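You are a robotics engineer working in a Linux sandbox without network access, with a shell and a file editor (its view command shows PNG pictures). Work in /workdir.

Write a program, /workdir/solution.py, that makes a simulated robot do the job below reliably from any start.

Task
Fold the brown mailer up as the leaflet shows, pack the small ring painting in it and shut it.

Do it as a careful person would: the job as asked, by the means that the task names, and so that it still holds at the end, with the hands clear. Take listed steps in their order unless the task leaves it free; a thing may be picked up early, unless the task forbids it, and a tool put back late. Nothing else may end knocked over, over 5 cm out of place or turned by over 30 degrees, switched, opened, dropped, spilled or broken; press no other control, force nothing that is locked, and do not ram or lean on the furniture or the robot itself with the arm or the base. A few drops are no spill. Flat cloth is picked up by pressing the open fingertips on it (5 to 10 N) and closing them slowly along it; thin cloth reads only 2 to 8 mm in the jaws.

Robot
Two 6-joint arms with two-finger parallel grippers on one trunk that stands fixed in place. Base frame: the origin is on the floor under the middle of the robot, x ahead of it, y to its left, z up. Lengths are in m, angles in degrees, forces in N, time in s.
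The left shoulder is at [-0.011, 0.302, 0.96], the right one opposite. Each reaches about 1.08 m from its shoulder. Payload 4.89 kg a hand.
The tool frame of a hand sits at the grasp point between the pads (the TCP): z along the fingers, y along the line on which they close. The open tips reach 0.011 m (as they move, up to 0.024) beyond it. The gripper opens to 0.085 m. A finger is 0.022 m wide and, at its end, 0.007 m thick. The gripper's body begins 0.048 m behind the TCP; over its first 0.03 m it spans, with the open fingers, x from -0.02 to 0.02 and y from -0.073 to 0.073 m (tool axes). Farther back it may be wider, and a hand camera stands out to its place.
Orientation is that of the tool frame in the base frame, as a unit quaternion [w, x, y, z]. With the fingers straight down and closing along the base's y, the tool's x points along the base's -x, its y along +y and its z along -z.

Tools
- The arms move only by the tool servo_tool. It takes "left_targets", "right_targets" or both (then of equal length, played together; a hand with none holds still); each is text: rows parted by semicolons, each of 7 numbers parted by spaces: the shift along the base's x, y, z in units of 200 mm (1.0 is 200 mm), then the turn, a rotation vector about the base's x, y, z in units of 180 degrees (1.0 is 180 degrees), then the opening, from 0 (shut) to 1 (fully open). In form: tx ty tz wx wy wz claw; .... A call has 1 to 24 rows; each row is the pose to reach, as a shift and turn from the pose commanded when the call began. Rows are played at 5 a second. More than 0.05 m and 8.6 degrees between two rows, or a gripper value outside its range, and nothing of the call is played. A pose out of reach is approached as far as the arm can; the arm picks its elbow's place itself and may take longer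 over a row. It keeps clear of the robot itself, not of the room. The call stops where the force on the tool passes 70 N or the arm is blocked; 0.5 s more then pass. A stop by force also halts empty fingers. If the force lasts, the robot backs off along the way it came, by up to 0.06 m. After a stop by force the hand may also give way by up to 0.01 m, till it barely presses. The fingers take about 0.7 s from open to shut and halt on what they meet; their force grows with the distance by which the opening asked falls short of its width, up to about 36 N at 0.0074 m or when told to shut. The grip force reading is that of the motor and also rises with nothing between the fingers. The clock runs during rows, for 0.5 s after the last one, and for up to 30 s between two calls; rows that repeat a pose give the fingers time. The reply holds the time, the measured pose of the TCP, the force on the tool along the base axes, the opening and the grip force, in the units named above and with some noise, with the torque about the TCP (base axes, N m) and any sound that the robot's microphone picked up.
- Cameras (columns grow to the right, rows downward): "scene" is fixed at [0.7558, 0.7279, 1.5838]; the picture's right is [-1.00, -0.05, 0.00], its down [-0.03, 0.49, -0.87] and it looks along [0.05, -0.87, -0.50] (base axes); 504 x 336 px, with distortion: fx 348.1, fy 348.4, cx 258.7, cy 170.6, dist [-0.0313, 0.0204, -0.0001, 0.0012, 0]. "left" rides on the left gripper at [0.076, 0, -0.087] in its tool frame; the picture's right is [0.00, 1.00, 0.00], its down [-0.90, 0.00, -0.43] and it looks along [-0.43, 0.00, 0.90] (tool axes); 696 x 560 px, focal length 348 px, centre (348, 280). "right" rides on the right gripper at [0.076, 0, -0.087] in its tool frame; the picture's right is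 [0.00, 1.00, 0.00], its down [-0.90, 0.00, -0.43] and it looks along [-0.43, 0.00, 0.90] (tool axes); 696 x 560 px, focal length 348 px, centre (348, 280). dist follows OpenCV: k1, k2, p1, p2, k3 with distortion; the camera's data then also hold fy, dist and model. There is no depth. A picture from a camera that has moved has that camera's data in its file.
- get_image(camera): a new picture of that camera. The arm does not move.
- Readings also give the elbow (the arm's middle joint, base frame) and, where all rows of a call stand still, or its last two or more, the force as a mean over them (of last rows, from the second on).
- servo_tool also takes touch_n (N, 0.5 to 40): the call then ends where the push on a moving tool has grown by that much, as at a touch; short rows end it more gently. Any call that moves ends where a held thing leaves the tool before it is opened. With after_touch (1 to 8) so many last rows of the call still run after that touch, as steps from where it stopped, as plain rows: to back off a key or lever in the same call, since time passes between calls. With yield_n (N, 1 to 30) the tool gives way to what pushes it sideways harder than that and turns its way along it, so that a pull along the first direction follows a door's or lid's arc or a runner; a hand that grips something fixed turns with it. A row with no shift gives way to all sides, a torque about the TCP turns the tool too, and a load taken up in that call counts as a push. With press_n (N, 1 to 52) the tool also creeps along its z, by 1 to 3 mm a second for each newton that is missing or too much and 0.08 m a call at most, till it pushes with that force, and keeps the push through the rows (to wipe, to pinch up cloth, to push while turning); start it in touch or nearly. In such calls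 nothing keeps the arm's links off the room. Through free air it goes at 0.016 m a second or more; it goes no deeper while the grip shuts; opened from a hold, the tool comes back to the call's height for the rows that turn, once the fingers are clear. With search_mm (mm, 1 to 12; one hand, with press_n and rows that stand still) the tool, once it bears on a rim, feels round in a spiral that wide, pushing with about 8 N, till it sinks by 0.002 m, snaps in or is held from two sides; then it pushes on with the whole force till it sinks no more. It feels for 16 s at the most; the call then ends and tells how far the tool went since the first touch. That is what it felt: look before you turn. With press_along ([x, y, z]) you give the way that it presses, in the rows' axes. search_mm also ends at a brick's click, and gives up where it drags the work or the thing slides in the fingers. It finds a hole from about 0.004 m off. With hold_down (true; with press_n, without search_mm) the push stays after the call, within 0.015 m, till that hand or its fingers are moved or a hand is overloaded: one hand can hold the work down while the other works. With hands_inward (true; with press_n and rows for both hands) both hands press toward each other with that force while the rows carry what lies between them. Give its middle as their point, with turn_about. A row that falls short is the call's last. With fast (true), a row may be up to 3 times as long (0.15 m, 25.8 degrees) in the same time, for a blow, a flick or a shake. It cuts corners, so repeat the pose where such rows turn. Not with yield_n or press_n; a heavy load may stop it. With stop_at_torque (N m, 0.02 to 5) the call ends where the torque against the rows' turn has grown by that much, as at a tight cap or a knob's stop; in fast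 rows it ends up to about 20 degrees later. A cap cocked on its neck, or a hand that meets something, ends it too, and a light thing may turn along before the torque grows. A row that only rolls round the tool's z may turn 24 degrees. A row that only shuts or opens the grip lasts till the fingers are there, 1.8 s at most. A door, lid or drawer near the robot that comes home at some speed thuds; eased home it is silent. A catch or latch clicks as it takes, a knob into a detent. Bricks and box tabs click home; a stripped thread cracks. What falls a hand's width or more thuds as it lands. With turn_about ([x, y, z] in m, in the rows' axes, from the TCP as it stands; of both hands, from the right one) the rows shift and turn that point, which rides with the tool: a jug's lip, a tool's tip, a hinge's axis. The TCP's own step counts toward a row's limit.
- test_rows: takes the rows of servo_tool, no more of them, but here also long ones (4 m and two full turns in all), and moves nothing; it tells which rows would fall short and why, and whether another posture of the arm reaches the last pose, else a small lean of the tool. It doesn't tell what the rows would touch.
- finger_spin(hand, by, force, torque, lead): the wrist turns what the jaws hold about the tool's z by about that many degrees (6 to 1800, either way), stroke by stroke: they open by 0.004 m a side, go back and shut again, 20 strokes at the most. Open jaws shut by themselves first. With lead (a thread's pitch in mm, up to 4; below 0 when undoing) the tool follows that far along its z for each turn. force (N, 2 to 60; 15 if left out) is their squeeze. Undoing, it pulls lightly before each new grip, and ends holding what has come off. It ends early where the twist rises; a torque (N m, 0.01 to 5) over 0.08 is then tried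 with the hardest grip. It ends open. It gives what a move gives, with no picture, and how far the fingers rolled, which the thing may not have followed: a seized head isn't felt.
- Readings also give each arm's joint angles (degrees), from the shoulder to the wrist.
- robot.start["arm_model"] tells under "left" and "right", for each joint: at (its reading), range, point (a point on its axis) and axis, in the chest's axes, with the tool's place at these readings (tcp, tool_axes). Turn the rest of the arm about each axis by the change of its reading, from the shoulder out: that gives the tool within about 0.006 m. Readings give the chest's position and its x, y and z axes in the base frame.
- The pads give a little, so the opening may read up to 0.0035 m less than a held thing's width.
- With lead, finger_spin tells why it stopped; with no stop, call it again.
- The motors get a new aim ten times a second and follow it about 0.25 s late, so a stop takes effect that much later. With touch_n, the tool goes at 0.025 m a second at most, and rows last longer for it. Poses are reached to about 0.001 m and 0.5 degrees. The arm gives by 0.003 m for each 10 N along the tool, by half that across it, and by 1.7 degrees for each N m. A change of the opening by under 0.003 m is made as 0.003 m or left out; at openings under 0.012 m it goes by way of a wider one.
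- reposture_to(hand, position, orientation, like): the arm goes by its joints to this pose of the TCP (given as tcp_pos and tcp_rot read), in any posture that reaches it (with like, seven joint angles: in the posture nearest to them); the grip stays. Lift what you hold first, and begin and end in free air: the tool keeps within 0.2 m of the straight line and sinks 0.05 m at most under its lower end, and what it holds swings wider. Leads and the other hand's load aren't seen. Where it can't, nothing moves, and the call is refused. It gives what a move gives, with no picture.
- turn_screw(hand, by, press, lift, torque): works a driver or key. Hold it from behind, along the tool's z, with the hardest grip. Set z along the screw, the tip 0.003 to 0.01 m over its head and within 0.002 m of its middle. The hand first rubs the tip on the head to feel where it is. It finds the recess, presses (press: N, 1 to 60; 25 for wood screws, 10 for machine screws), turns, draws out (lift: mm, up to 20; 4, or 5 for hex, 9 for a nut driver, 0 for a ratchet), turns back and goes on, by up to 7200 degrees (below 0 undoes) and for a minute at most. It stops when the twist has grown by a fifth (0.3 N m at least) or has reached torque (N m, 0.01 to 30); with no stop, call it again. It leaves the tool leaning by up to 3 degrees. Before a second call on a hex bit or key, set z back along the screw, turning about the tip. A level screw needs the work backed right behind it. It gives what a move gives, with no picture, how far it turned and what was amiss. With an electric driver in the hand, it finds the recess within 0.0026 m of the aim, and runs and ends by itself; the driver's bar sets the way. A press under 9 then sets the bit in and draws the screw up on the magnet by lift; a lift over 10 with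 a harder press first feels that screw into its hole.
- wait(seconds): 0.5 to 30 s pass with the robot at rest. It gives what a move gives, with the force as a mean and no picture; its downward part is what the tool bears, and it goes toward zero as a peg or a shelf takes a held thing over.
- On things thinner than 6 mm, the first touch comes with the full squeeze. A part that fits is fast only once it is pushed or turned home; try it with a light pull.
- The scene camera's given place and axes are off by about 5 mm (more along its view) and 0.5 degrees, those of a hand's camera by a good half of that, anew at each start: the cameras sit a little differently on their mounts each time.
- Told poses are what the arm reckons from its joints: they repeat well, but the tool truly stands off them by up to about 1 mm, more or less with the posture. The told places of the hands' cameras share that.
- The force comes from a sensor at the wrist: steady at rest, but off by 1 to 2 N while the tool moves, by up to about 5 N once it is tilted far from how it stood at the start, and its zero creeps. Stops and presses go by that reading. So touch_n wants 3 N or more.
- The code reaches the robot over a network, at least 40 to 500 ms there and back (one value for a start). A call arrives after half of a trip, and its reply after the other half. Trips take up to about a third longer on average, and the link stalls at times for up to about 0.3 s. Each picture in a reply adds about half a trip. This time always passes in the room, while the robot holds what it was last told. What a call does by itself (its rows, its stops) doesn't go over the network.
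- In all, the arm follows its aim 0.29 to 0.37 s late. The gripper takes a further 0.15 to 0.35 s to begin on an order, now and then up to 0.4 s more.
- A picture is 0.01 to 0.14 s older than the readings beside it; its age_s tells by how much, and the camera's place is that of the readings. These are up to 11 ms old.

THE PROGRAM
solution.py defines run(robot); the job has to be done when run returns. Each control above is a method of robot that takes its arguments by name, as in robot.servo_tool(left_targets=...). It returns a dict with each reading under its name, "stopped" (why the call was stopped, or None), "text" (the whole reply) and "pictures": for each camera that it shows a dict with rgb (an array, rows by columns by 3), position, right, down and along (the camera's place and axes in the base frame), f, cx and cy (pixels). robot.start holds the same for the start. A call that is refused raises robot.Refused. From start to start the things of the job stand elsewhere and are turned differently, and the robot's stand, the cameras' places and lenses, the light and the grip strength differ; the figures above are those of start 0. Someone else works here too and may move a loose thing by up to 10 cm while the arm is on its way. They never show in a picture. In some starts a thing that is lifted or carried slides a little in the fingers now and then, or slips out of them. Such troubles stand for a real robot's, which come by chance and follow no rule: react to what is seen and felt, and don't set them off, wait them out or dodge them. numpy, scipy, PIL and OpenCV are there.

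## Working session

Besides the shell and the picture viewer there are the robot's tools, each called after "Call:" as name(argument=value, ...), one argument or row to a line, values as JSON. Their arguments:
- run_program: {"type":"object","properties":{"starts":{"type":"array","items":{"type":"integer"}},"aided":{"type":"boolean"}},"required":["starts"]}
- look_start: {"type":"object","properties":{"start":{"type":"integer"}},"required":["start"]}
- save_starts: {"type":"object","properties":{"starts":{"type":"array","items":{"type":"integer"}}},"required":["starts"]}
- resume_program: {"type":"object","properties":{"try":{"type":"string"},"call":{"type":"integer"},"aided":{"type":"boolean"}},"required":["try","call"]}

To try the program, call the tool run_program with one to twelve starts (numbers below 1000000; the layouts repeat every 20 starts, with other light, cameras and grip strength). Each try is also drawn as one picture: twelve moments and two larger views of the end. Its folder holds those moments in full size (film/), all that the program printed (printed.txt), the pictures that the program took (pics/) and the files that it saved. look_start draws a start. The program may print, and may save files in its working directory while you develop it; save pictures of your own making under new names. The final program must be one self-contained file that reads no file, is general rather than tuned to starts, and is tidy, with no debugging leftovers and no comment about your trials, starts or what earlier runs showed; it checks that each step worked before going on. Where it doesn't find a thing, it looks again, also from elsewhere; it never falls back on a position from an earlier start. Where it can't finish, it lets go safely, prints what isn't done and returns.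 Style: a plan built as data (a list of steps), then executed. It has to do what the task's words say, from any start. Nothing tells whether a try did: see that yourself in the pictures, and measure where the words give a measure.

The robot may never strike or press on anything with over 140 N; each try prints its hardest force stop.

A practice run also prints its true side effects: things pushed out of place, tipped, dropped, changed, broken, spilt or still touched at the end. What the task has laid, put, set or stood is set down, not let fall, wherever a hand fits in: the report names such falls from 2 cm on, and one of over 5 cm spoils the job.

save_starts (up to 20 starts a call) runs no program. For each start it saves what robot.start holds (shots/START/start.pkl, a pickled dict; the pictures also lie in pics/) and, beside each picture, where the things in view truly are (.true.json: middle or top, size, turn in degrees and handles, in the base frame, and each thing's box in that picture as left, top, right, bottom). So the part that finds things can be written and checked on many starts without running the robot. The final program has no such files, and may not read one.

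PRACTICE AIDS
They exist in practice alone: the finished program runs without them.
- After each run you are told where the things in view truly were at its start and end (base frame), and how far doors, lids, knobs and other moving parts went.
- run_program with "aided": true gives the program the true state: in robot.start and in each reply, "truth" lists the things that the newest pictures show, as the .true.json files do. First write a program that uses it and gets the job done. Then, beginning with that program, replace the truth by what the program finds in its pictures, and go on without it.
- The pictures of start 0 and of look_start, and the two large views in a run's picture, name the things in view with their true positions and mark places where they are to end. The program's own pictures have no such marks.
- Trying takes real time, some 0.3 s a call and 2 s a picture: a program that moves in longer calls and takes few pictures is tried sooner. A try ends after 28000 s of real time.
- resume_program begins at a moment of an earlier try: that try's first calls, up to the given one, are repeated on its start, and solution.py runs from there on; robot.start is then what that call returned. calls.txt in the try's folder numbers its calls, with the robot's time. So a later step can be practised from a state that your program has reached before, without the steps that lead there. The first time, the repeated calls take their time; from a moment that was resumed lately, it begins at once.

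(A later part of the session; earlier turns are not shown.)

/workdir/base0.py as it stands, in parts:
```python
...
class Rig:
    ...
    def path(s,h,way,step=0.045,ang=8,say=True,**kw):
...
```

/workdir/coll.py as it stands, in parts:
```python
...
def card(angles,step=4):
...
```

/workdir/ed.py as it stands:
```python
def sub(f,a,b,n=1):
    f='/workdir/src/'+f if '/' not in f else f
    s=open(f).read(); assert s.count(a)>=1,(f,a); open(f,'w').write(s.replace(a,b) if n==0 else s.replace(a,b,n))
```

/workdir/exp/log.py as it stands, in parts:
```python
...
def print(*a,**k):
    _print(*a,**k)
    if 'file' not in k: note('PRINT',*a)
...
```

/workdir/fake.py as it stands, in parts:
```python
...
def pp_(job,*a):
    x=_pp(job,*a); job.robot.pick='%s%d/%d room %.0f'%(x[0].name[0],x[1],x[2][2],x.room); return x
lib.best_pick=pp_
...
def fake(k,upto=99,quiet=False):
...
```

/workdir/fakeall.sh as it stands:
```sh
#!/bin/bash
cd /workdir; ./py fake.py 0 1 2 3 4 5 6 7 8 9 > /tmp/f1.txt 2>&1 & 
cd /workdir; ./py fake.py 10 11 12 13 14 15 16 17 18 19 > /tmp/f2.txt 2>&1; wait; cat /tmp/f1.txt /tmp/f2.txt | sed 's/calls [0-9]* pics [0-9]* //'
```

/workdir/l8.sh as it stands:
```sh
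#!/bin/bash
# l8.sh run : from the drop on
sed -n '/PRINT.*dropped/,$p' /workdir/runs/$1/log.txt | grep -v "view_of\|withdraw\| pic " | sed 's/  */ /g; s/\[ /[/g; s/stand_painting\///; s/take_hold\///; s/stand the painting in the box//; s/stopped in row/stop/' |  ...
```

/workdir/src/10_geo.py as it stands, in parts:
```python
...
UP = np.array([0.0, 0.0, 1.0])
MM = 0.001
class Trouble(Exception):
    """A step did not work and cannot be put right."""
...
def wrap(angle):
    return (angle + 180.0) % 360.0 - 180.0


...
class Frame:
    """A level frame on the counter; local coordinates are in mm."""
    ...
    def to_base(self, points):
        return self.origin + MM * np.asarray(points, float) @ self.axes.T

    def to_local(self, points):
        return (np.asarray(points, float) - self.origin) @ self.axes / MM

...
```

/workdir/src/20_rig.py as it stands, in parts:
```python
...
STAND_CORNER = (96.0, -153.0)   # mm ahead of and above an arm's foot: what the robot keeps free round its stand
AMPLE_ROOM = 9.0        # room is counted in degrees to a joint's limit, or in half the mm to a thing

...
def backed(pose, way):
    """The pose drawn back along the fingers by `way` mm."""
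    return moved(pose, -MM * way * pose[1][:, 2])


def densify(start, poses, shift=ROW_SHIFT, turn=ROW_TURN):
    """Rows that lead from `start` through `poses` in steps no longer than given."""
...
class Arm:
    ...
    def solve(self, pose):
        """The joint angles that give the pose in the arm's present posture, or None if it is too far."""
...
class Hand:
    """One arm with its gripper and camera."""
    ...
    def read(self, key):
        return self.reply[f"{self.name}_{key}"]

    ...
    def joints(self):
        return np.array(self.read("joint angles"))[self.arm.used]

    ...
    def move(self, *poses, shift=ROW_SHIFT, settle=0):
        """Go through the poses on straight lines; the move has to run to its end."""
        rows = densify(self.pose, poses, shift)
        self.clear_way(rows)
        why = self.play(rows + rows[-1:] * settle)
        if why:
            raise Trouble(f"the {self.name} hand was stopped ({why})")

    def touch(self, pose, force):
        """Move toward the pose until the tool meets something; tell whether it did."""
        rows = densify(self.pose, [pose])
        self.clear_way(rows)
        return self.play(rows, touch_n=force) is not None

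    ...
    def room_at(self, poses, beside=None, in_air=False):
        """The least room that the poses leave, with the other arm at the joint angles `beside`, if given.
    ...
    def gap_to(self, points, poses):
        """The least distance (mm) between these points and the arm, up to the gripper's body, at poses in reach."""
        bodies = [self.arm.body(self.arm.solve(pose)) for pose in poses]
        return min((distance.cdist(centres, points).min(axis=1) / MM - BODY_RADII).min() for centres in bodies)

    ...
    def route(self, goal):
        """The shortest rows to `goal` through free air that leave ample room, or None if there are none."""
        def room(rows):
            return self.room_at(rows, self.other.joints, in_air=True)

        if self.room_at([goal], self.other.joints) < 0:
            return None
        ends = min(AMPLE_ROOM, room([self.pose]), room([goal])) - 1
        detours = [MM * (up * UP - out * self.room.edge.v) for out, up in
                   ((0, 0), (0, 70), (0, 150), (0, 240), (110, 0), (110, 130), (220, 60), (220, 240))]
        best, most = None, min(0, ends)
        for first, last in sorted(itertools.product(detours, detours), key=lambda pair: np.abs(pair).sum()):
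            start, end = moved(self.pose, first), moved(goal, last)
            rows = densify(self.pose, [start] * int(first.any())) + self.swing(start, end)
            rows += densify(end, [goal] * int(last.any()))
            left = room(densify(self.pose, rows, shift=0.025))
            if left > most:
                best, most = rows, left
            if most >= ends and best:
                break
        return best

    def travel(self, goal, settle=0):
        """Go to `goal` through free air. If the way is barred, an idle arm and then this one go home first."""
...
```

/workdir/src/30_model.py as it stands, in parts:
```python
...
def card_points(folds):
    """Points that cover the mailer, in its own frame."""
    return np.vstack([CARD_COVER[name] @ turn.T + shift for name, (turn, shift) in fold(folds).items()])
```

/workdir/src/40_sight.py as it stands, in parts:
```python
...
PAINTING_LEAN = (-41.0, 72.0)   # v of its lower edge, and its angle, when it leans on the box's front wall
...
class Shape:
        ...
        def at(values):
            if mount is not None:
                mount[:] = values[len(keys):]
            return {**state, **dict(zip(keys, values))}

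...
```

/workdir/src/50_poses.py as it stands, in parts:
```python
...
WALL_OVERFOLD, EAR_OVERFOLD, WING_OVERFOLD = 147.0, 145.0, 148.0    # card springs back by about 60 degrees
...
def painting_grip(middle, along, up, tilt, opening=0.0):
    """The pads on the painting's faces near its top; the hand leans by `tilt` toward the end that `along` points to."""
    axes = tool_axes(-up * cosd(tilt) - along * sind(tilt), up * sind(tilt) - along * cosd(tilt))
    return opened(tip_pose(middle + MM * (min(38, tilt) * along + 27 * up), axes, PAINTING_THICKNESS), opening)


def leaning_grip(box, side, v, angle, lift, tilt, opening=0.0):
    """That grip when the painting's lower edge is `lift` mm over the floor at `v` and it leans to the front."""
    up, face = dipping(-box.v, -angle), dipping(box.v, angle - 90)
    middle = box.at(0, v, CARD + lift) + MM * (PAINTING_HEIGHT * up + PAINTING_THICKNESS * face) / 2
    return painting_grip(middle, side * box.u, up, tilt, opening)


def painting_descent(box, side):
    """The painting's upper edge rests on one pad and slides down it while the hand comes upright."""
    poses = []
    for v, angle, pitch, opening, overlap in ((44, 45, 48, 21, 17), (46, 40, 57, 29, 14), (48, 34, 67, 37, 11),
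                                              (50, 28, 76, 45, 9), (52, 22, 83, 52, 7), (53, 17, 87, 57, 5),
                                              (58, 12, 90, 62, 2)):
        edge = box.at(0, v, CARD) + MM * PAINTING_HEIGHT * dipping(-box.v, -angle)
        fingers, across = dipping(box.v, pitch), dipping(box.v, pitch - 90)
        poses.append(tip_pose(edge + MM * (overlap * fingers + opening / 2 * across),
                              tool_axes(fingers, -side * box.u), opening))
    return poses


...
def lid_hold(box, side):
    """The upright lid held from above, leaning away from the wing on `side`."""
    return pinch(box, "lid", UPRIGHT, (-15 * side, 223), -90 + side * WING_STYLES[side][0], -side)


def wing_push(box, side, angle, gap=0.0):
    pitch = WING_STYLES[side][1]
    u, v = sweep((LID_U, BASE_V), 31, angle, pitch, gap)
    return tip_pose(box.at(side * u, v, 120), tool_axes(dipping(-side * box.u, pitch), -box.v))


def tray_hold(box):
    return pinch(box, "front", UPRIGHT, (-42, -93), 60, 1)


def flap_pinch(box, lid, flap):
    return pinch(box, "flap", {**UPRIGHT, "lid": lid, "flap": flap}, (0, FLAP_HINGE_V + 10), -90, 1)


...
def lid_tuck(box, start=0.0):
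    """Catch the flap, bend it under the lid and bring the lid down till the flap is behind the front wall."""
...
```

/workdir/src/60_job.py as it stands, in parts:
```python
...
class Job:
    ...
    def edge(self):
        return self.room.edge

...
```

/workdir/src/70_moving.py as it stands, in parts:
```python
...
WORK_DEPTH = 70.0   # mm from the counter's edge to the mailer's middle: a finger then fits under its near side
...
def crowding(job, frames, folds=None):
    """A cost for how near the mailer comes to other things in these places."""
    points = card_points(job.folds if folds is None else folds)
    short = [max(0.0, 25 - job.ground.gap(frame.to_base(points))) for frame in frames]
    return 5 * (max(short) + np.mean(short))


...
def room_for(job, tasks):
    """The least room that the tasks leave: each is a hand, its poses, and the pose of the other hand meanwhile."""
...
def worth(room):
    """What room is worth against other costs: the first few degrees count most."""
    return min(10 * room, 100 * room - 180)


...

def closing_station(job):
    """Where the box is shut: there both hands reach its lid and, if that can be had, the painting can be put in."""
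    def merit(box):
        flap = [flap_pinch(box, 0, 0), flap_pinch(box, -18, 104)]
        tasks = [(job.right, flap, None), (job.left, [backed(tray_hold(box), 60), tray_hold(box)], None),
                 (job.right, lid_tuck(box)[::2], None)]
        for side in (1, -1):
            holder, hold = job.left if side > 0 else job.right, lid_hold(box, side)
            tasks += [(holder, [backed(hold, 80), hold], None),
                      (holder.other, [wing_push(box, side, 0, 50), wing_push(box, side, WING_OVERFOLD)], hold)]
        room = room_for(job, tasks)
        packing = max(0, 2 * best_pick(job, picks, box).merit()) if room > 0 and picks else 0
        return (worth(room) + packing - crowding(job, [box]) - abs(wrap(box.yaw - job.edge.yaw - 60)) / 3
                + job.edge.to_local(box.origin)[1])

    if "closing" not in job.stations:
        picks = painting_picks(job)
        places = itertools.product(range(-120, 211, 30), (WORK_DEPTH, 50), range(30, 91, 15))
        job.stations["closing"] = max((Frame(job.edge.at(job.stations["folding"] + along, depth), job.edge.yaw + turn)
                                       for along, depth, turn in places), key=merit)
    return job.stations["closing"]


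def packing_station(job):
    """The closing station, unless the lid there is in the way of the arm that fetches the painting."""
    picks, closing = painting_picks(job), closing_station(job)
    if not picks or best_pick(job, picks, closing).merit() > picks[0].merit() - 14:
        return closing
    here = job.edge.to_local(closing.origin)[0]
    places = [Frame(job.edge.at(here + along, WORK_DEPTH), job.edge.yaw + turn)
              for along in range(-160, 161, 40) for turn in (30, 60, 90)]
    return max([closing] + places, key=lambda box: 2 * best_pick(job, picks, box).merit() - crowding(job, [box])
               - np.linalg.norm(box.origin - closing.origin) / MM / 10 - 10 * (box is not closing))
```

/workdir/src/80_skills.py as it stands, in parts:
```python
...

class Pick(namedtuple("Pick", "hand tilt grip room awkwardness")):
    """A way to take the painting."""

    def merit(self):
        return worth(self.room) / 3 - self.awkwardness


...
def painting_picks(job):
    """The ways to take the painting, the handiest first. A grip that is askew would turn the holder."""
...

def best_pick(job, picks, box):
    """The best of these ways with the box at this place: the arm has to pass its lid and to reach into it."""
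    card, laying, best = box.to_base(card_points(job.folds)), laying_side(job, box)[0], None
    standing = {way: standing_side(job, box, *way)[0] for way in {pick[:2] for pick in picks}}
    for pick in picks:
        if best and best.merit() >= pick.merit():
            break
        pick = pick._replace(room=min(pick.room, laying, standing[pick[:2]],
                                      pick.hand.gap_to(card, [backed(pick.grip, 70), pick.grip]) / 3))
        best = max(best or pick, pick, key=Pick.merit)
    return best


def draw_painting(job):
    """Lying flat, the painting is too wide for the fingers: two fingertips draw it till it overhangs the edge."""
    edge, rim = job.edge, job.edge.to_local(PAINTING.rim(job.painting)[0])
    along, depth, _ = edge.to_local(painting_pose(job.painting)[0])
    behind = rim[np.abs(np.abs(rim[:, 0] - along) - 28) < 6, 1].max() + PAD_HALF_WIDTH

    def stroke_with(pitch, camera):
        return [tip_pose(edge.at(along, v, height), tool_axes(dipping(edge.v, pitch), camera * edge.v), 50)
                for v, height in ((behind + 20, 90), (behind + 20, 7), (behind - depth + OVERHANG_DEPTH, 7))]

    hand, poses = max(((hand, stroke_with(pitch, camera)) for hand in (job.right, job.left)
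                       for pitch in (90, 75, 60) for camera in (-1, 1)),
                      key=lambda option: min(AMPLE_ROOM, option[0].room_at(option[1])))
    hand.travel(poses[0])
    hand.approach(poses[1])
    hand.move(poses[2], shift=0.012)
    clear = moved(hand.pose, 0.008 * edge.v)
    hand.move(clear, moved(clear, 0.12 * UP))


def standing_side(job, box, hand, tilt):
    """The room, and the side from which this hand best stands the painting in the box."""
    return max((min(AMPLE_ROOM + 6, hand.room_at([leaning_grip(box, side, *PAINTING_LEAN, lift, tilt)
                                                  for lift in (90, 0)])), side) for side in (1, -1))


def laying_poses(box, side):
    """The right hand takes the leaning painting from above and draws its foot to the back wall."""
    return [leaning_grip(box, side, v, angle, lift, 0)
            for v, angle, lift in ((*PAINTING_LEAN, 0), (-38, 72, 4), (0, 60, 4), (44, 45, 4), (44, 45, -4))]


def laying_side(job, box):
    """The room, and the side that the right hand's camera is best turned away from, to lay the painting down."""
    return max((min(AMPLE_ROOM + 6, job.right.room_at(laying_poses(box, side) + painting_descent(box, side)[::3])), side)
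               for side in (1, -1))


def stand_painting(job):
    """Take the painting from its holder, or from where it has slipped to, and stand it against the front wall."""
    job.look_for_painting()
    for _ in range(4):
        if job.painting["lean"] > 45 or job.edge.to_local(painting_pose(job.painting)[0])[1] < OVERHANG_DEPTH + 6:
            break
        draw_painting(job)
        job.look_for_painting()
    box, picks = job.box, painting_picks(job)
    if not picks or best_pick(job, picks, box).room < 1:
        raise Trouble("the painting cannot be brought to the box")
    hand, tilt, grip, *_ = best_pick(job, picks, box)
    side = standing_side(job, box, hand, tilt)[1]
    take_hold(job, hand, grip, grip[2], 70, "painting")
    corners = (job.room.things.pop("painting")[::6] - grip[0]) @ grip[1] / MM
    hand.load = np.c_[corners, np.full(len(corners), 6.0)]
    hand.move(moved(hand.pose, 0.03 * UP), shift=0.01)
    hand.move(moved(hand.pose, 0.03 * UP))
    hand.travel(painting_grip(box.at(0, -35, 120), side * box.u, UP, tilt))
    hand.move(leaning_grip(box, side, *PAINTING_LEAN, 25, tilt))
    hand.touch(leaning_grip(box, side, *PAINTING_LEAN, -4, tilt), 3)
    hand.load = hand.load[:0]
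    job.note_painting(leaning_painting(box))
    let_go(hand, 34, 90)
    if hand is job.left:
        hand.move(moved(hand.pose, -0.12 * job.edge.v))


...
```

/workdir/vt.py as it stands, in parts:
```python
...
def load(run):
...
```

Call:
resume_program(
  try="091_start23",
  call=182,
  aided=true,
)

```text
start 23: the program ran to its end; ended at 701 s after 141 calls; force stops 0; side effects: art mini on the floor; art mini was dropped, not set down; picture: runs/094_start23/film.png
truly, at the start (base frame, m): brown mailer middle [0.665, -0.326, 0.913], turned -149.0 degrees; small ring painting middle [0.948, -0.052, 0.967], turned 179.0 degrees; brown mailer inside top [0.667, -0.33, 0.914], turned -149.0 degrees; brown mailer right front ear middle [0.52, -0.312, 0.913], turned to -0.0 degrees (shut 90.0, open 0.0); brown mailer right inner wall middle [0.511, -0.418, 0.913], turned to 0.0 degrees (shut 90.0, open 0.0); brown mailer right wall top middle [0.536, -0.403, 0.913], turned to -0.0 degrees (shut 90.0, open 0.0); brown mailer right outer wall middle [0.562, -0.388, 0.913], turned to -0.0 degrees (shut 90.0, open 0.0); brown mailer right back ear middle [0.609, -0.461, 0.913], turned to -0.0 degrees (shut 90.0, open 0.0); brown mailer front wall middle [0.62, -0.251, 0.913], turned to -0.0 degrees (shut 90.0, open 0.0); brown mailer left front ear middle [0.721, -0.192, 0.913], turned to -0.0 degrees (shut 90.0, open 0.0); brown mailer back wall middle [0.71, -0.402, 0.913], turned to -0.1 degrees (shut 90.0, open 0.0); brown mailer right lid wing middle [0.668, -0.53, 0.913], turned to 0.0 degrees (shut 90.0, open 0.0)
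truly, at the end (base frame, m): brown mailer middle [0.552, -0.359, 0.912], turned -75.0 degrees; small ring painting middle [0.583, 0.436, 0.008], turned 8.0 degrees; brown mailer inside top [0.555, -0.358, 0.914], turned -75.0 degrees; brown mailer left lid wing middle [0.586, -0.244, 1.027], turned to 0.1 degrees (shut 90.0, open 0.0); brown mailer left wall top middle [0.528, -0.272, 0.965], turned to 93.5 degrees (shut 90.0, open 0.0); brown mailer left back ear middle [0.561, -0.263, 0.938], turned to 89.5 degrees (shut 90.0, open 0.0); brown mailer left outer wall middle [0.527, -0.269, 0.939], turned to 89.5 degrees (shut 90.0, open 0.0); brown mailer left inner wall middle [0.529, -0.276, 0.939], turned to 85.7 degrees (shut 90.0, open 0.0); brown mailer lid middle [0.613, -0.342, 1.025], turned to -0.9 degrees (shut 90.0, open 0.0); brown mailer tuck flap middle [0.615, -0.342, 1.108], turned to 0.0 degrees (shut 90.0, open 0.0); brown mailer back wall middle [0.611, -0.343, 0.939], turned to 89.4 degrees (shut 90.0, open 0.0); brown mailer front wall middle [0.492, -0.375, 0.939], turned to 90.3 degrees (shut 90.0, open 0.0); grey wiping cloth middle [0.412, -0.763, 0.912], its own corners [[0.206, -0.78, 0.912], [0.42, -0.963, 0.912], [0.608, -0.75, 0.912], [0.394, -0.567, 0.912]], 100% lying open; brown mailer right wall top middle [0.575, -0.446, 0.965], turned to 94.3 degrees (shut 90.0, open 0.0); brown mailer right inner wall middle [0.574, -0.442, 0.939], turned to 85.0 degrees (shut 90.0, open 0.0); brown mailer right lid wing middle [0.64, -0.44, 1.027], turned to 0.0 degrees (shut 90.0, open 0.0)
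truly, parts that move: brown mailer right front ear turns from 90 (shut) to 0 (open) degrees: -0 at the start, -8.7 to 139.8 on the way, 89.5 at the end; brown mailer right inner wall turns from 90 (shut) to 0 (open) degrees: 0 at the start, -0.7 to 108.1 on the way, 85 at the end; brown mailer right wall top turns from 90 (shut) to 0 (open) degrees: -0 at the start, -1 to 99.4 on the way, 94.3 at the end; brown mailer right outer wall turns from 90 (shut) to 0 (open) degrees: -0 at the start, -2.8 to 90.5 on the way, 89.5 at the end; brown mailer right back ear turns from 90 (shut) to 0 (open) degrees: -0 at the start, -9.6 to 140.6 on the way, 89.5 at the end; brown mailer front wall turns from 90 (shut) to 0 (open) degrees: -0 at the start, -0 to 141.6 on the way, 90.3 at the end; brown mailer left front ear turns from 90 (shut) to 0 (open) degrees: -0 at the start, -11.3 to 140.2 on the way, 89.5 at the end; brown mailer back wall turns from 90 (shut) to 0 (open) degrees: -0.1 at the start, -0.1 to 142 on the way, 89.4 at the end
stand the painting in the box: dropped
stand the painting in the box: the painting is not to be seen
stand the painting in the box: the painting is not to be seen
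stand the painting in the box: the painting is not to be seen
Not done: stand the painting in the box; lay the painting flat; fold one wing of the lid in; fold the other wing in; fold the flap; shut the lid
```

```bash
cd /workdir && ./l8.sh 094_start23 | head -60
```

```text
PRINT : dropped
 SEE 87% err [0.3 -0.9 -0. ] y0.5 moved [-0. 0.] y0 
 PACKED None
 PAINT 0% None
 PAINT 10% lean 2 heel 0 err [441. -752. 912.7] y28.8 tilt 180
 PAINT 0% None
 PAINT 0% None
 PAINT 18% lean 90 heel 0 err [414.1 -775.4 959. ] y-33.2 tilt 180
 PAINT 0% None
 PAINT 0% None
 PAINT 22% lean 90 heel 0 err [-411. -1275.8 948.2] y-49.6 tilt 180
 PAINT 0% None
PRINT : the painting is not to be seen
 SEE 89% err [0.3 -2. -0. ] y0.4 moved [-0. -1.] y-0 
 PACKED None
 PAINT 0% None
 PAINT 18% lean 3 heel 0 err [437.7 -787.9 913.7] y-46.4 tilt 180
 PAINT 0% None
 PAINT 0% None
 PAINT 19% lean 90 heel 0 err [401.3 -767.2 959. ] y-31.2 tilt 180
 PAINT 0% None
 PAINT 0% None
 PAINT 19% lean 90 heel -1 err [-419. -1266.6 948.6] y-49.4 tilt 180
 PAINT 5% lean 90 heel 0 err [-121.9 -910.5 959. ] y-13.1 tilt 180
PRINT : the painting is not to be seen
 SEE 93% err [0.2 -1. -0. ] y0.5 moved [-0. 1.] y0 
 PACKED None
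 PAINT 0% None
 PAINT 10% lean -0 heel 0 err [451.9 -772.5 911.7] y50.4 tilt 180
 PAINT 0% None
 PAINT 0% None
 PAINT 18% lean 90 heel 0 err [404. -768.5 959. ] y-32.2 tilt 180
 PAINT 0% None
 PAINT 1% lean 0 heel 0 err [-352.7 -1404.9 911.5] y-68.5 tilt 180
 PAINT 21% lean 90 heel -2 err [-410.8 -1276.9 949.8] y-50.3 tilt 180
 PAINT 4% lean 1 heel 0 err [-113.1 -852.1 912.2] y-6.8 tilt 180
PRINT : the painting is not to be seen
PRINT Not done: ; lay the painting flat; fold one wing of the lid in; fold the other wing in; fold the flap; s
```

```bash
cd /workdir && grep -B4 "held thing left" runs/085_start11/log.txt | sed 's/  */ /g' | cut -c1-130 | tail -6; grep -B3 "PRINT.*dropped" runs/094_start23/log.txt | sed 's/  */ /g' | cut -c1-110; cat > carry.py <<'E'
from fake import *
import fake as F
_route=Hand.route
def route_(h,goal):
    rows=_route(h,goal)
    if len(h.load) and rows:
        c=np.array([h.room.edge.to_local(p[0]+MM*p[1]@h.load[:,:3].mean(0)) for p in rows])
        print('   %s n%d v %d..%d z %d'%(h.name[0],len(rows),c[:,1].min(),c[:,1].max(),c[:,2].max()),'room %.0f'%h.room_at(densify(h.pose,rows,shift=0.025),h.other.joints,True),end='')
    return rows
Hand.route=route_
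import io,contextlib
for k in map(int,sys.argv[1:]):
    b=io.StringIO()
    with contextlib.redirect_stdout(b): fake(k,9)
    t=b.getvalue(); print(k,t[:t.index('%d t='%k)],'FAIL' if 'FAIL' in t else '',end=' |')
E
(./py carry.py 0 1 2 3 4 5 6 7 8 10 > /tmp/a.txt 2>&1 & ./py carry.py 11 12 13 14 15 16 17 18 19 > /tmp/b.txt 2>&1; wait); cat /tmp/a.txt /tmp/b.txt | tr -s ' '
```

```text
 191 t443 l take_hold/shut_on/grip [-165.6 449.8 82.2] w16.8 [-0.7 -2.4 1.5] 
 192 t444 l stand_painting/move [-165.5 449.8 112.5] w16.8 [-0.5 -2.2 -0.7] 
 193 t445 l stand_painting/move [-165.4 449.7 141.7] w16.8 [ 0.3 -2.7 -0.1] 
 194 t448 l stand_painting/travel [-294.5 376.5 183.1] w0.0 [-0.3 -2.3 1.2] stopped in row 5 (left: 
PRINT stand the painting in the box: the left hand was stopped (stopped in row 5 (left hand): the held thing left the tool; the co
 204 t477 r stand_painting/_travel [-227.3 296.5 293.2] w16.9 [-1.2 -0.1 -0.9] 
 205 t479 r stand_painting/_travel/grip [-227.8 295.8 295.6] w39.5 [-1.6 -0.3 -0.1] heard:thud, thud, thud 
 206 t481 r stand_painting/_travel/grip [-227.6 296.2 294.1] w0.0 [-1.6 -0.3 0.2] 
PRINT stand the painting in the box: dropped
0 r n18 v 56..182 z 359 room 9 |1 r n18 v 56..138 z 359 room 11 |2 l n54 v 46..138 z 359 room 9 |3 r n45 v 17..100 z 359 room 11 |4 r n18 v 45..123 z 359 room 9 |5 r n18 v 56..106 z 359 room 11 |6 r n20 v -145..107 z 359 room 8 |7 r n44 v -10..71 z 359 room 8 |8 l n53 v -171..104 z 179 room 8 |10 r n20 v -145..94 z 359 room 10 |11 l n21 v 56..152 z 359 room 11 |12 r n36 v -171..124 z 179 room 1 |13 l n21 v 54..196 z 359 room 8 |14 r n43 v -171..188 z 359 room 11 |15 r n18 v 56..163 z 359 room 8 |16 l n21 v -163..76 z 179 room 11 |17 l n49 v -171..78 z 179 room 6 |18 r n20 v 56..137 z 359 room 11 |19 r n45 v 40..142 z 359 room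 9 |
```

```bash
cd /workdir && cat > e_.py <<'E'
from fake import *
import io,contextlib
for k in map(int,sys.argv[1:]):
    with contextlib.redirect_stdout(io.StringIO()): job=fake(k,8)
    picks=painting_picks(job); out=[]
    for d in (100,140):
      for rel in (-30,0,30):
        best=[]
        for u in range(-120,241,40):
            b=Frame(job.edge.at(u,d),job.edge.yaw+rel); p=best_pick(job,picks,b); card=b.to_base(card_points(job.folds)); lid=card[card[:,2]>job.edge.origin[2]+0.06]
            if p.room<1: continue
            s=standing_side(job,b,p.hand,p.tilt)[1]; g1=p.hand.gap_to(lid,[leaning_grip(b,s,*PAINTING_LEAN,l,p.tilt) for l in (90,0)])
            s=laying_side(job,b)[1]; g2=job.right.gap_to(lid,laying_poses(b,s)+painting_descent(b,s))
            best.append((2*p.merit()-crowding(job,[b])-abs(u-60)/10,'%d:%s%d m%.0f g%.0f,%.0f'%(u,p.hand.name[0],p.tilt,p.merit(),g1,g2)))
        out.append(max(best)[1] if best else '-')
    print(k,' | '.join(out))
E
(./py e_.py 0 2 4 6 8 > /tmp/a.txt 2>&1 & ./py e_.py 10 11 13 16 17 > /tmp/b.txt 2>&1; wait); cat /tmp/a.txt /tmp/b.txt
```

```text
0 80:r70 m20 g61,-6 | 0:r60 m22 g65,-6 | 0:r60 m22 g65,-6 | 80:l70 m-28 g61,-6 | 0:r70 m17 g61,-6 | 0:r70 m21 g61,-6
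2 80:r40 m30 g72,-6 | 80:r40 m30 g72,-6 | 120:r30 m29 g74,-6 | 80:r40 m30 g72,-6 | 80:r40 m30 g72,-6 | 80:r40 m30 g72,-6
4 120:r30 m27 g74,-6 | 200:r30 m27 g74,-6 | 240:r30 m19 g74,-6 | 80:r30 m27 g74,-6 | 160:r30 m27 g74,-6 | 200:r30 m26 g74,-6
6 120:r30 m29 g74,-6 | 120:r30 m14 g74,-6 | 80:r30 m5 g74,-6 | 80:r30 m29 g74,-6 | 120:r30 m28 g74,-6 | 160:r30 m17 g74,-6
8 80:l60 m26 g65,-6 | 80:l60 m26 g65,-6 | 80:l60 m26 g65,-6 | 80:l60 m26 g65,-6 | 120:l50 m25 g69,-6 | 80:l60 m26 g65,-6
10 160:r40 m29 g72,-6 | 240:r40 m30 g72,-6 | 240:r40 m5 g72,-6 | 120:r40 m29 g72,-6 | 200:r40 m30 g72,-6 | 240:r40 m23 g72,-6
11 80:l50 m27 g69,-6 | 80:l50 m27 g69,-6 | 80:l50 m27 g69,-6 | 80:l50 m27 g69,-6 | 120:l50 m27 g69,-6 | 80:l50 m27 g69,-6
13 80:l70 m-34 g61,-6 | 120:l70 m-34 g61,-6 | 80:l70 m-34 g61,-6 | 80:l70 m-34 g61,-6 | -120:l70 m-34 g61,-6 | 80:l70 m-34 g61,-6
16 80:l60 m26 g65,-6 | 80:l60 m26 g65,-6 | 80:l60 m26 g65,-6 | 80:l60 m26 g65,-6 | 120:l50 m25 g69,-6 | 80:l60 m26 g65,-6
17 80:r40 m30 g72,-6 | 160:r40 m30 g72,-6 | 80:l70 m19 g61,-6 | 80:r40 m30 g72,-6 | 80:r40 m29 g72,-6 | 160:r40 m29 g72,-6
```

```bash
cd /workdir && python3 - <<'E'
import sys; sys.path.insert(0,'/workdir')
from ed import sub
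s=open('/workdir/src/70_moving.py').read()
a=s.index('def closing_station(')
new='''def packing_station(job):
    """Where the painting is put in: well on the counter, with the lid behind the box and so out of the way."""
    def merit(box):
        packing = 2 * best_pick(job, picks, box).merit() if picks else 0
        along, depth, _ = job.edge.to_local(box.origin)
        return packing - crowding(job, [box]) - abs(along - job.stations["folding"] - 60) / 10 + depth / 10

    if "packing" not in job.stations:
        picks = painting_picks(job)
        places = itertools.product(range(-100, 221, 40), (100, 140), (0, -30))
        job.stations["packing"] = max((Frame(job.edge.at(job.stations["folding"] + along, depth), job.edge.yaw + turn)
                                       for along, depth, turn in places), key=merit)
    return job.stations["packing"]


def closing_station(job):
    """Where the box is shut: there both hands reach its lid."""
    def merit(box):
        flap = [flap_pinch(box, 0, 0), flap_pinch(box, -18, 104)]
        tasks = [(job.right, flap, None), (job.left, [backed(tray_hold(box), 60), tray_hold(box)], None),
                 (job.right, lid_tuck(box)[::2], None)]
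        for side in (1, -1):
            holder, hold = job.left if side > 0 else job.right, lid_hold(box, side)
            tasks += [(holder, [backed(hold, 80), hold], None),
                      (holder.other, [wing_push(box, side, 0, 50), wing_push(box, side, WING_OVERFOLD)], hold)]
        return (worth(room_for(job, tasks)) - crowding(job, [box]) - abs(wrap(box.yaw - job.edge.yaw - 60)) / 3
                + job.edge.to_local(box.origin)[1] - np.linalg.norm(box.origin - job.box.origin) / MM / 50)

    if "closing" not in job.stations:
        places = itertools.product(range(-120, 211, 30), (WORK_DEPTH, 50), range(30, 91, 15))
        job.stations["closing"] = max((Frame(job.edge.at(job.stations["folding"] + along, depth), job.edge.yaw + turn)
                                       for along, depth, turn in places), key=merit)
    return job.stations["closing"]
'''
open('/workdir/src/70_moving.py','w').write(s[:a]+new)
sub('80_skills.py','''        raise Trouble("the painting cannot be brought to the box")''','''        del job.stations["packing"]
        raise Trouble("the painting cannot be brought to the box where that stands")''')
sub('20_rig.py','''        detours = [MM * (up * UP - out * self.room.edge.v) for out, up in
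                   ((0, 0), (0, 70), (0, 150), (0, 240), (110, 0), (110, 130), (220, 60), (220, 240))]
''','''        detours = [MM * (up * UP - out * self.room.edge.v) for out, up in
                   (CARRYING_DETOURS if len(self.load) else DETOURS)]
''')
sub('20_rig.py',"AMPLE_ROOM =","""DETOURS = [(0, 0), (0, 70), (0, 150), (0, 240), (110, 0), (110, 130), (220, 60), (220, 240)]    # mm outward and up
CARRYING_DETOURS = [(0, 0), (0, 30), (0, 70), (0, 120), (0, 180), (0, 240), (60, 0), (60, 70)]  # a load stays over the counter
AMPLE_ROOM =""")
E
(./py carry.py 0 1 2 3 4 5 6 7 8 10 > /tmp/a.txt 2>&1 & ./py carry.py 11 12 13 14 15 16 17 18 19 > /tmp/b.txt 2>&1; wait); cat /tmp/a.txt /tmp/b.txt | tr -s ' '; echo; ./fakeall.sh | sed 's/cpu \([0-9]*\).*-\(90\|89\))g[0-9]*/cpu \1/; s/12:arms [0-9]* slack [0-9]* counter [0-9]*//; s/[79]:THING -\?[0-9]*;//g; s/cam.*//; s/[ ;]*$//'
```

```text
0 r n15 v 65..172 z 239 room 9 |1 r n11 v 104..134 z 189 room 11 |2 r n50 v 93..136 z 149 room 9 |3 r n51 v 99..128 z 149 room 10 |4 r n24 v 111..128 z 149 room 11 FAIL |5 r n10 v 104..105 z 149 room 10 |6 r n13 v 106..129 z 149 room 11 |7 r n46 v 79..105 z 149 room 9 |8 l n9 v 106..141 z 145 room 9 |10 r n13 v 106..116 z 149 room 11 |11 l n19 v -338..157 z 238 room 31 FAIL |12 r n43 v 86..132 z 239 room 11 |13 l n49 v 114..204 z 119 room 9 |14 r n48 v 45..185 z 189 room 11 |15 r n10 v 103..165 z 149 room 10 |16 l n42 v 52..112 z 119 room 4 |17 r n9 v 106..114 z 119 room 7 |18 r n25 v 112..135 z 149 room 11 FAIL |19 r n42 v 99..169 z 149 room 9 |
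0 t=576 cpu 7 (8,99,0)g140 Pr60/62 room 9 (98,69,60)g156 |  8:THING 38
1 t=585 cpu 8 (85,140,0)g140 Pr30/50 room 9 (85,70,60)g192 |  8:THING 31
2 t=598 cpu 7 (86,140,0)g191 Pr40/50 room 9 (86,69,60)g264 |  8:THING 81
3 t=604 cpu 8 (80,140,0)g201 Pr40/50 room 9 (80,70,60)g226 |  8:THING 81
4 t=447 cpu 7 (85,140,-30)g180 |  FAIL 8 stand the painting in the box: the right hand was stopped (out of reach)
5 t=592 cpu 8 (82,139,0)g171 Pr30/50 room 9 (82,69,60)g188 |  8:THING 32
6 t=615 cpu 9 (57,140,-30)g107 Pr30/50 room 9 (87,70,60)g116 |  8:THING 30
7 t=602 cpu 8 (70,139,0)g198 Pr40/50 room 9 (100,69,60)g203 |  8:THING 81
8 t=577 cpu 6 (-2,140,-30)g167 Pl60/50 room 9 (87,69,60)g117 |  8:THING 80
9 t=21 cpu 5  | FAIL 2 fold the front wall up: the left arm finds no way to where it is needed
10 t=573 cpu 6 (128,140,-30)g136 Pr40/50 room 9 (158,70,75)g160 |  8:THING 30
11 t=386 cpu 4 (73,140,-30)g191 |  FAIL 8 stand the painting in the box: the left arm finds no way to where it is needed
12 t=605 cpu 8 (71,139,0)g111 Pr40/56 room 9 (101,69,60)g183 |  8:THING 81
13 t=598 cpu 6 (-7,139,-30)g173 Pl70/85 room 6 (82,69,60)g124 |  8:THING 78
14 t=596 cpu 8 (74,140,0)g153 Pr40/50 room 9 (104,70,60)g232 |  8:THING 81
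15 t=579 cpu 7 (88,140,0)g156 Pr20/56 room 9 (88,69,60)g224 |  8:THING 38
16 t=622 cpu 8 (84,140,-30)g171 Pl60/50 room 9 (84,70,60)g265 |  8:THING 80
17 t=592 cpu 8 (7,140,-30)g201 Pr40/50 room 9 (97,70,60)g156 |  8:THING 26
18 t=409 cpu 5 (75,139,-30)g148 |  FAIL 8 stand the painting in the box: the right hand was stopped (out of reach)
19 t=617 cpu 7 (73,139,0)g160 Pr40/50 room 9 (103,70,60)g230 |  8:THING 81
```

```bash
cd /workdir && python3 - <<'E'
import sys; sys.path.insert(0,'/workdir')
from ed import sub
s=open('/workdir/src/80_skills.py').read()
a=s.index('def best_pick('); b=s.index('def draw_painting(')
s=s[:a]+'''def best_pick(job, picks, box):
    """The best of these ways with the box at this place: the arm has to pass its lid and to reach into it."""
    card, laying, best = box.to_base(card_points(job.folds)), laying_side(job, box)[0], None
    for pick, side in itertools.product(picks, (1, -1)):
        if best and best.merit() >= pick.merit():
            break
        hand, poses = pick.hand, standing_poses(box, side, pick.tilt)
        room = min(pick.room, laying, hand.room_at(poses + [backed(poses[-1], 90)]),
                   hand.gap_to(card, [backed(pick.grip, 70), pick.grip]) / 3)
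        swing = np.abs(hand.arm.solve(poses[0]) - hand.arm.solve(pick.grip)).max() if room > 0 else 0
        option = pick._replace(room=room, awkwardness=pick.awkwardness + swing / 15, poses=poses)
        best = max(best or option, option, key=Pick.merit)
    return best


'''+s[b:]
a=s.index('def standing_side('); b=s.index('def laying_poses(')
s=s[:a]+s[b:]
a=s.index('def laying_poses('); b=s.index('def laying_side(')
lp=s[a:b]; s=s[:a]+s[b:]
open('/workdir/src/80_skills.py','w').write(s)
sub('50_poses.py','def painting_descent(','''def standing_poses(box, side, tilt):
    """The painting comes upright over the box and is let down against the front wall."""
    return ([painting_grip(box.at(0, -35, 120), side * box.u, UP, tilt)]
            + [leaning_grip(box, side, *PAINTING_LEAN, lift, tilt) for lift in (25, -4)])


'''+lp+'def painting_descent(')
sub('80_skills.py','''class Pick(namedtuple("Pick", "hand tilt grip room awkwardness")):
    """A way to take the painting."""''','''class Pick(namedtuple("Pick", "hand tilt grip room awkwardness poses", defaults=((),))):
    """A way to take the painting and, by its `poses`, to stand it in the box."""''')
sub('80_skills.py','''    hand, tilt, grip, *_ = best_pick(job, picks, box)
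    side = standing_side(job, box, hand, tilt)[1]
''','''    hand, _, grip, _, _, (over, low, down) = best_pick(job, picks, box)
''')
sub('80_skills.py','''    hand.travel(painting_grip(box.at(0, -35, 120), side * box.u, UP, tilt))
    hand.move(leaning_grip(box, side, *PAINTING_LEAN, 25, tilt))
    hand.touch(leaning_grip(box, side, *PAINTING_LEAN, -4, tilt), 3)
''','''    hand.travel(over)
    hand.move(low)
    hand.touch(down, 3)
''')
E
cat > carryall.sh <<'E'
cd /workdir; (./py carry.py 0 1 2 3 4 5 6 7 8 10 > /tmp/a.txt 2>&1 & ./py carry.py 11 12 13 14 15 16 17 18 19 > /tmp/b.txt 2>&1; wait); cat /tmp/a.txt /tmp/b.txt | tr -s ' '; echo
E
bash carryall.sh; ./fakeall.sh | sed 's/cpu \([0-9]*\).*-\(90\|89\))g[0-9]*/cpu \1/; s/12:arms [0-9]* slack [0-9]* counter [0-9]*//; s/[79]:THING -\?[0-9]*;//g; s/cam.*//; s/[ ;]*$//; s/t=[0-9]* //; s/room //; s/8:THING//'
```

```text
0 r n15 v 65..172 z 239 room 9 |1 r n11 v 104..134 z 189 room 11 |2 l n28 v -311..148 z 193 room 18 FAIL |3 l n11 v 106..127 z 145 room 9 |4 r n13 v 106..128 z 149 room 10 |5 r n10 v 104..105 z 149 room 10 |6 r n13 v 106..129 z 149 room 11 |7 r n18 v 99..112 z 149 room 8 |8 l n9 v 106..141 z 145 room 9 |10 r n13 v 106..116 z 149 room 11 |11 l n19 v -338..157 z 238 room 31 FAIL |12 r n13 v 103..133 z 149 room 8 |13 l n49 v 114..204 z 119 room 9 |14 r n20 v 104..168 z 185 room 11 |15 r n10 v 103..165 z 149 room 10 |16 l n42 v 52..112 z 119 room 4 |17 r n13 v 106..114 z 149 room 9 |18 r n9 v 106..134 z 149 room 11 |19 r n23 v 44..165 z 189 room 8 |
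0 cpu 7 (8,99,0)g140 Pr60/62 9 (98,69,60)g156 |   38
1 cpu 11 (85,140,0)g140 Pr30/50 9 (85,70,60)g192 |   31
2 cpu 8 (86,140,-30)g200 |  FAIL 8 stand the painting in the box: the left arm finds no way to where it is needed
3 cpu 10 (80,140,-30)g202 Pl40/50 9 (80,70,60)g226 |   81
4 cpu 12 (85,140,-30)g180 Pr30/56 9 (85,69,60)g220 |   39
5 cpu 11 (82,139,0)g171 Pr30/50 9 (82,69,60)g188 |   32
6 cpu 12 (57,140,-30)g107 Pr30/50 9 (87,70,60)g116 |   30
7 cpu 10 (70,139,0)g198 Pr40/50 9 (100,69,60)g203 |   81
8 cpu 7 (-2,140,-30)g167 Pl60/50 9 (87,69,60)g117 |   80
9 cpu 5  | FAIL 2 fold the front wall up: the left arm finds no way to where it is needed
10 cpu 8 (128,140,-30)g136 Pr40/50 9 (158,70,75)g160 |   30
11 cpu 7 (73,140,-30)g191 |  FAIL 8 stand the painting in the box: the left arm finds no way to where it is needed
12 cpu 12 (71,139,0)g111 Pr40/56 9 (101,69,60)g183 |   81
13 cpu 8 (-7,139,-30)g173 Pl70/85 6 (82,69,60)g124 |   78
14 cpu 12 (74,140,0)g153 Pr40/50 9 (104,70,60)g232 |   81
15 cpu 8 (88,140,0)g156 Pr20/56 9 (88,69,60)g224 |   38
16 cpu 11 (84,140,-30)g171 Pl60/50 9 (84,70,60)g265 |   80
17 cpu 9 (47,139,-30)g167 Pr40/50 9 (97,70,60)g156 |   44
18 cpu 8 (75,139,-30)g148 Pr30/50 9 (105,69,60)g204 |   28
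19 cpu 11 (73,139,0)g160 Pr40/50 9 (103,70,60)g230 |   81
```

```bash
cd /workdir && WHY=1 ./py fake.py 2 11 2>&1 | cut -c1-170; cat > e_.py <<'E'
from fake import *
import io,contextlib
for k in (13,16):
    def tr(h,goal,settle=0):
        if len(h.load): print(k,h.joints.round(),h.arm.solve(goal).round(),file=sys.stderr)
        _t(h,goal,settle)
    _t=travel_; Hand.travel=tr
    with contextlib.redirect_stdout(io.StringIO()): fake(k,9)
E
./py e_.py
```

```text
  0 [ -51. -306.  260.] [25.  2. 84. 86. 90. 25.] slack 80 self 347 (26, 25) counter 400 stand 495 air 80
  1 [116.  83. 166.] [  53.   65.   12.   94.  127. -118.] slack 10 self 26 (19, 25) counter 190 stand 336 air 10
  0 [322. -15. 332.] [-16. -20.  91.  71.  90. -16.] slack 73 self 346 (25, 26) counter 284 stand 522 air 73
2 t=403 calls 168 pics 27 cpu 7 (14,32,-50)g99 (26,70,-90)g149 (26,70,90)g124 (26,70,-90)g218 (86,140,-30)g200 | 7:THING -11; FAIL 8 stand the painting in the box: the le
  0 [  34. -333.  314.] [33. -1. 79. 78. 90. 33.] slack 77 self 329 (29, 7) counter 458 stand 508 air 77
  1 [106.  81. 163.] [  54.   59.   29.  111.  136. -121.] slack 27 self 5 (21, 25) counter 179 stand 353 air 11
  0 [289.  82. 240.] [-19. -10.  98.  88.  90. -19.] slack 66 self 329 (7, 29) counter 268 stand 493 air 58
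11 t=386 calls 160 pics 25 cpu 7 (13,70,-90)g112 (13,70,90)g151 (13,70,-90)g238 (73,140,-30)g191 | 7:THING -11; FAIL 8 stand the painting in the box: the left arm finds n13 [  6.  79.   8. 146.  41. 155.] [  51.   60.   44.  152.  149. -142.]
16 [  1.  65.  22. 103.  31. 109.] [  57.   60.   33.  123.  145. -124.]
```

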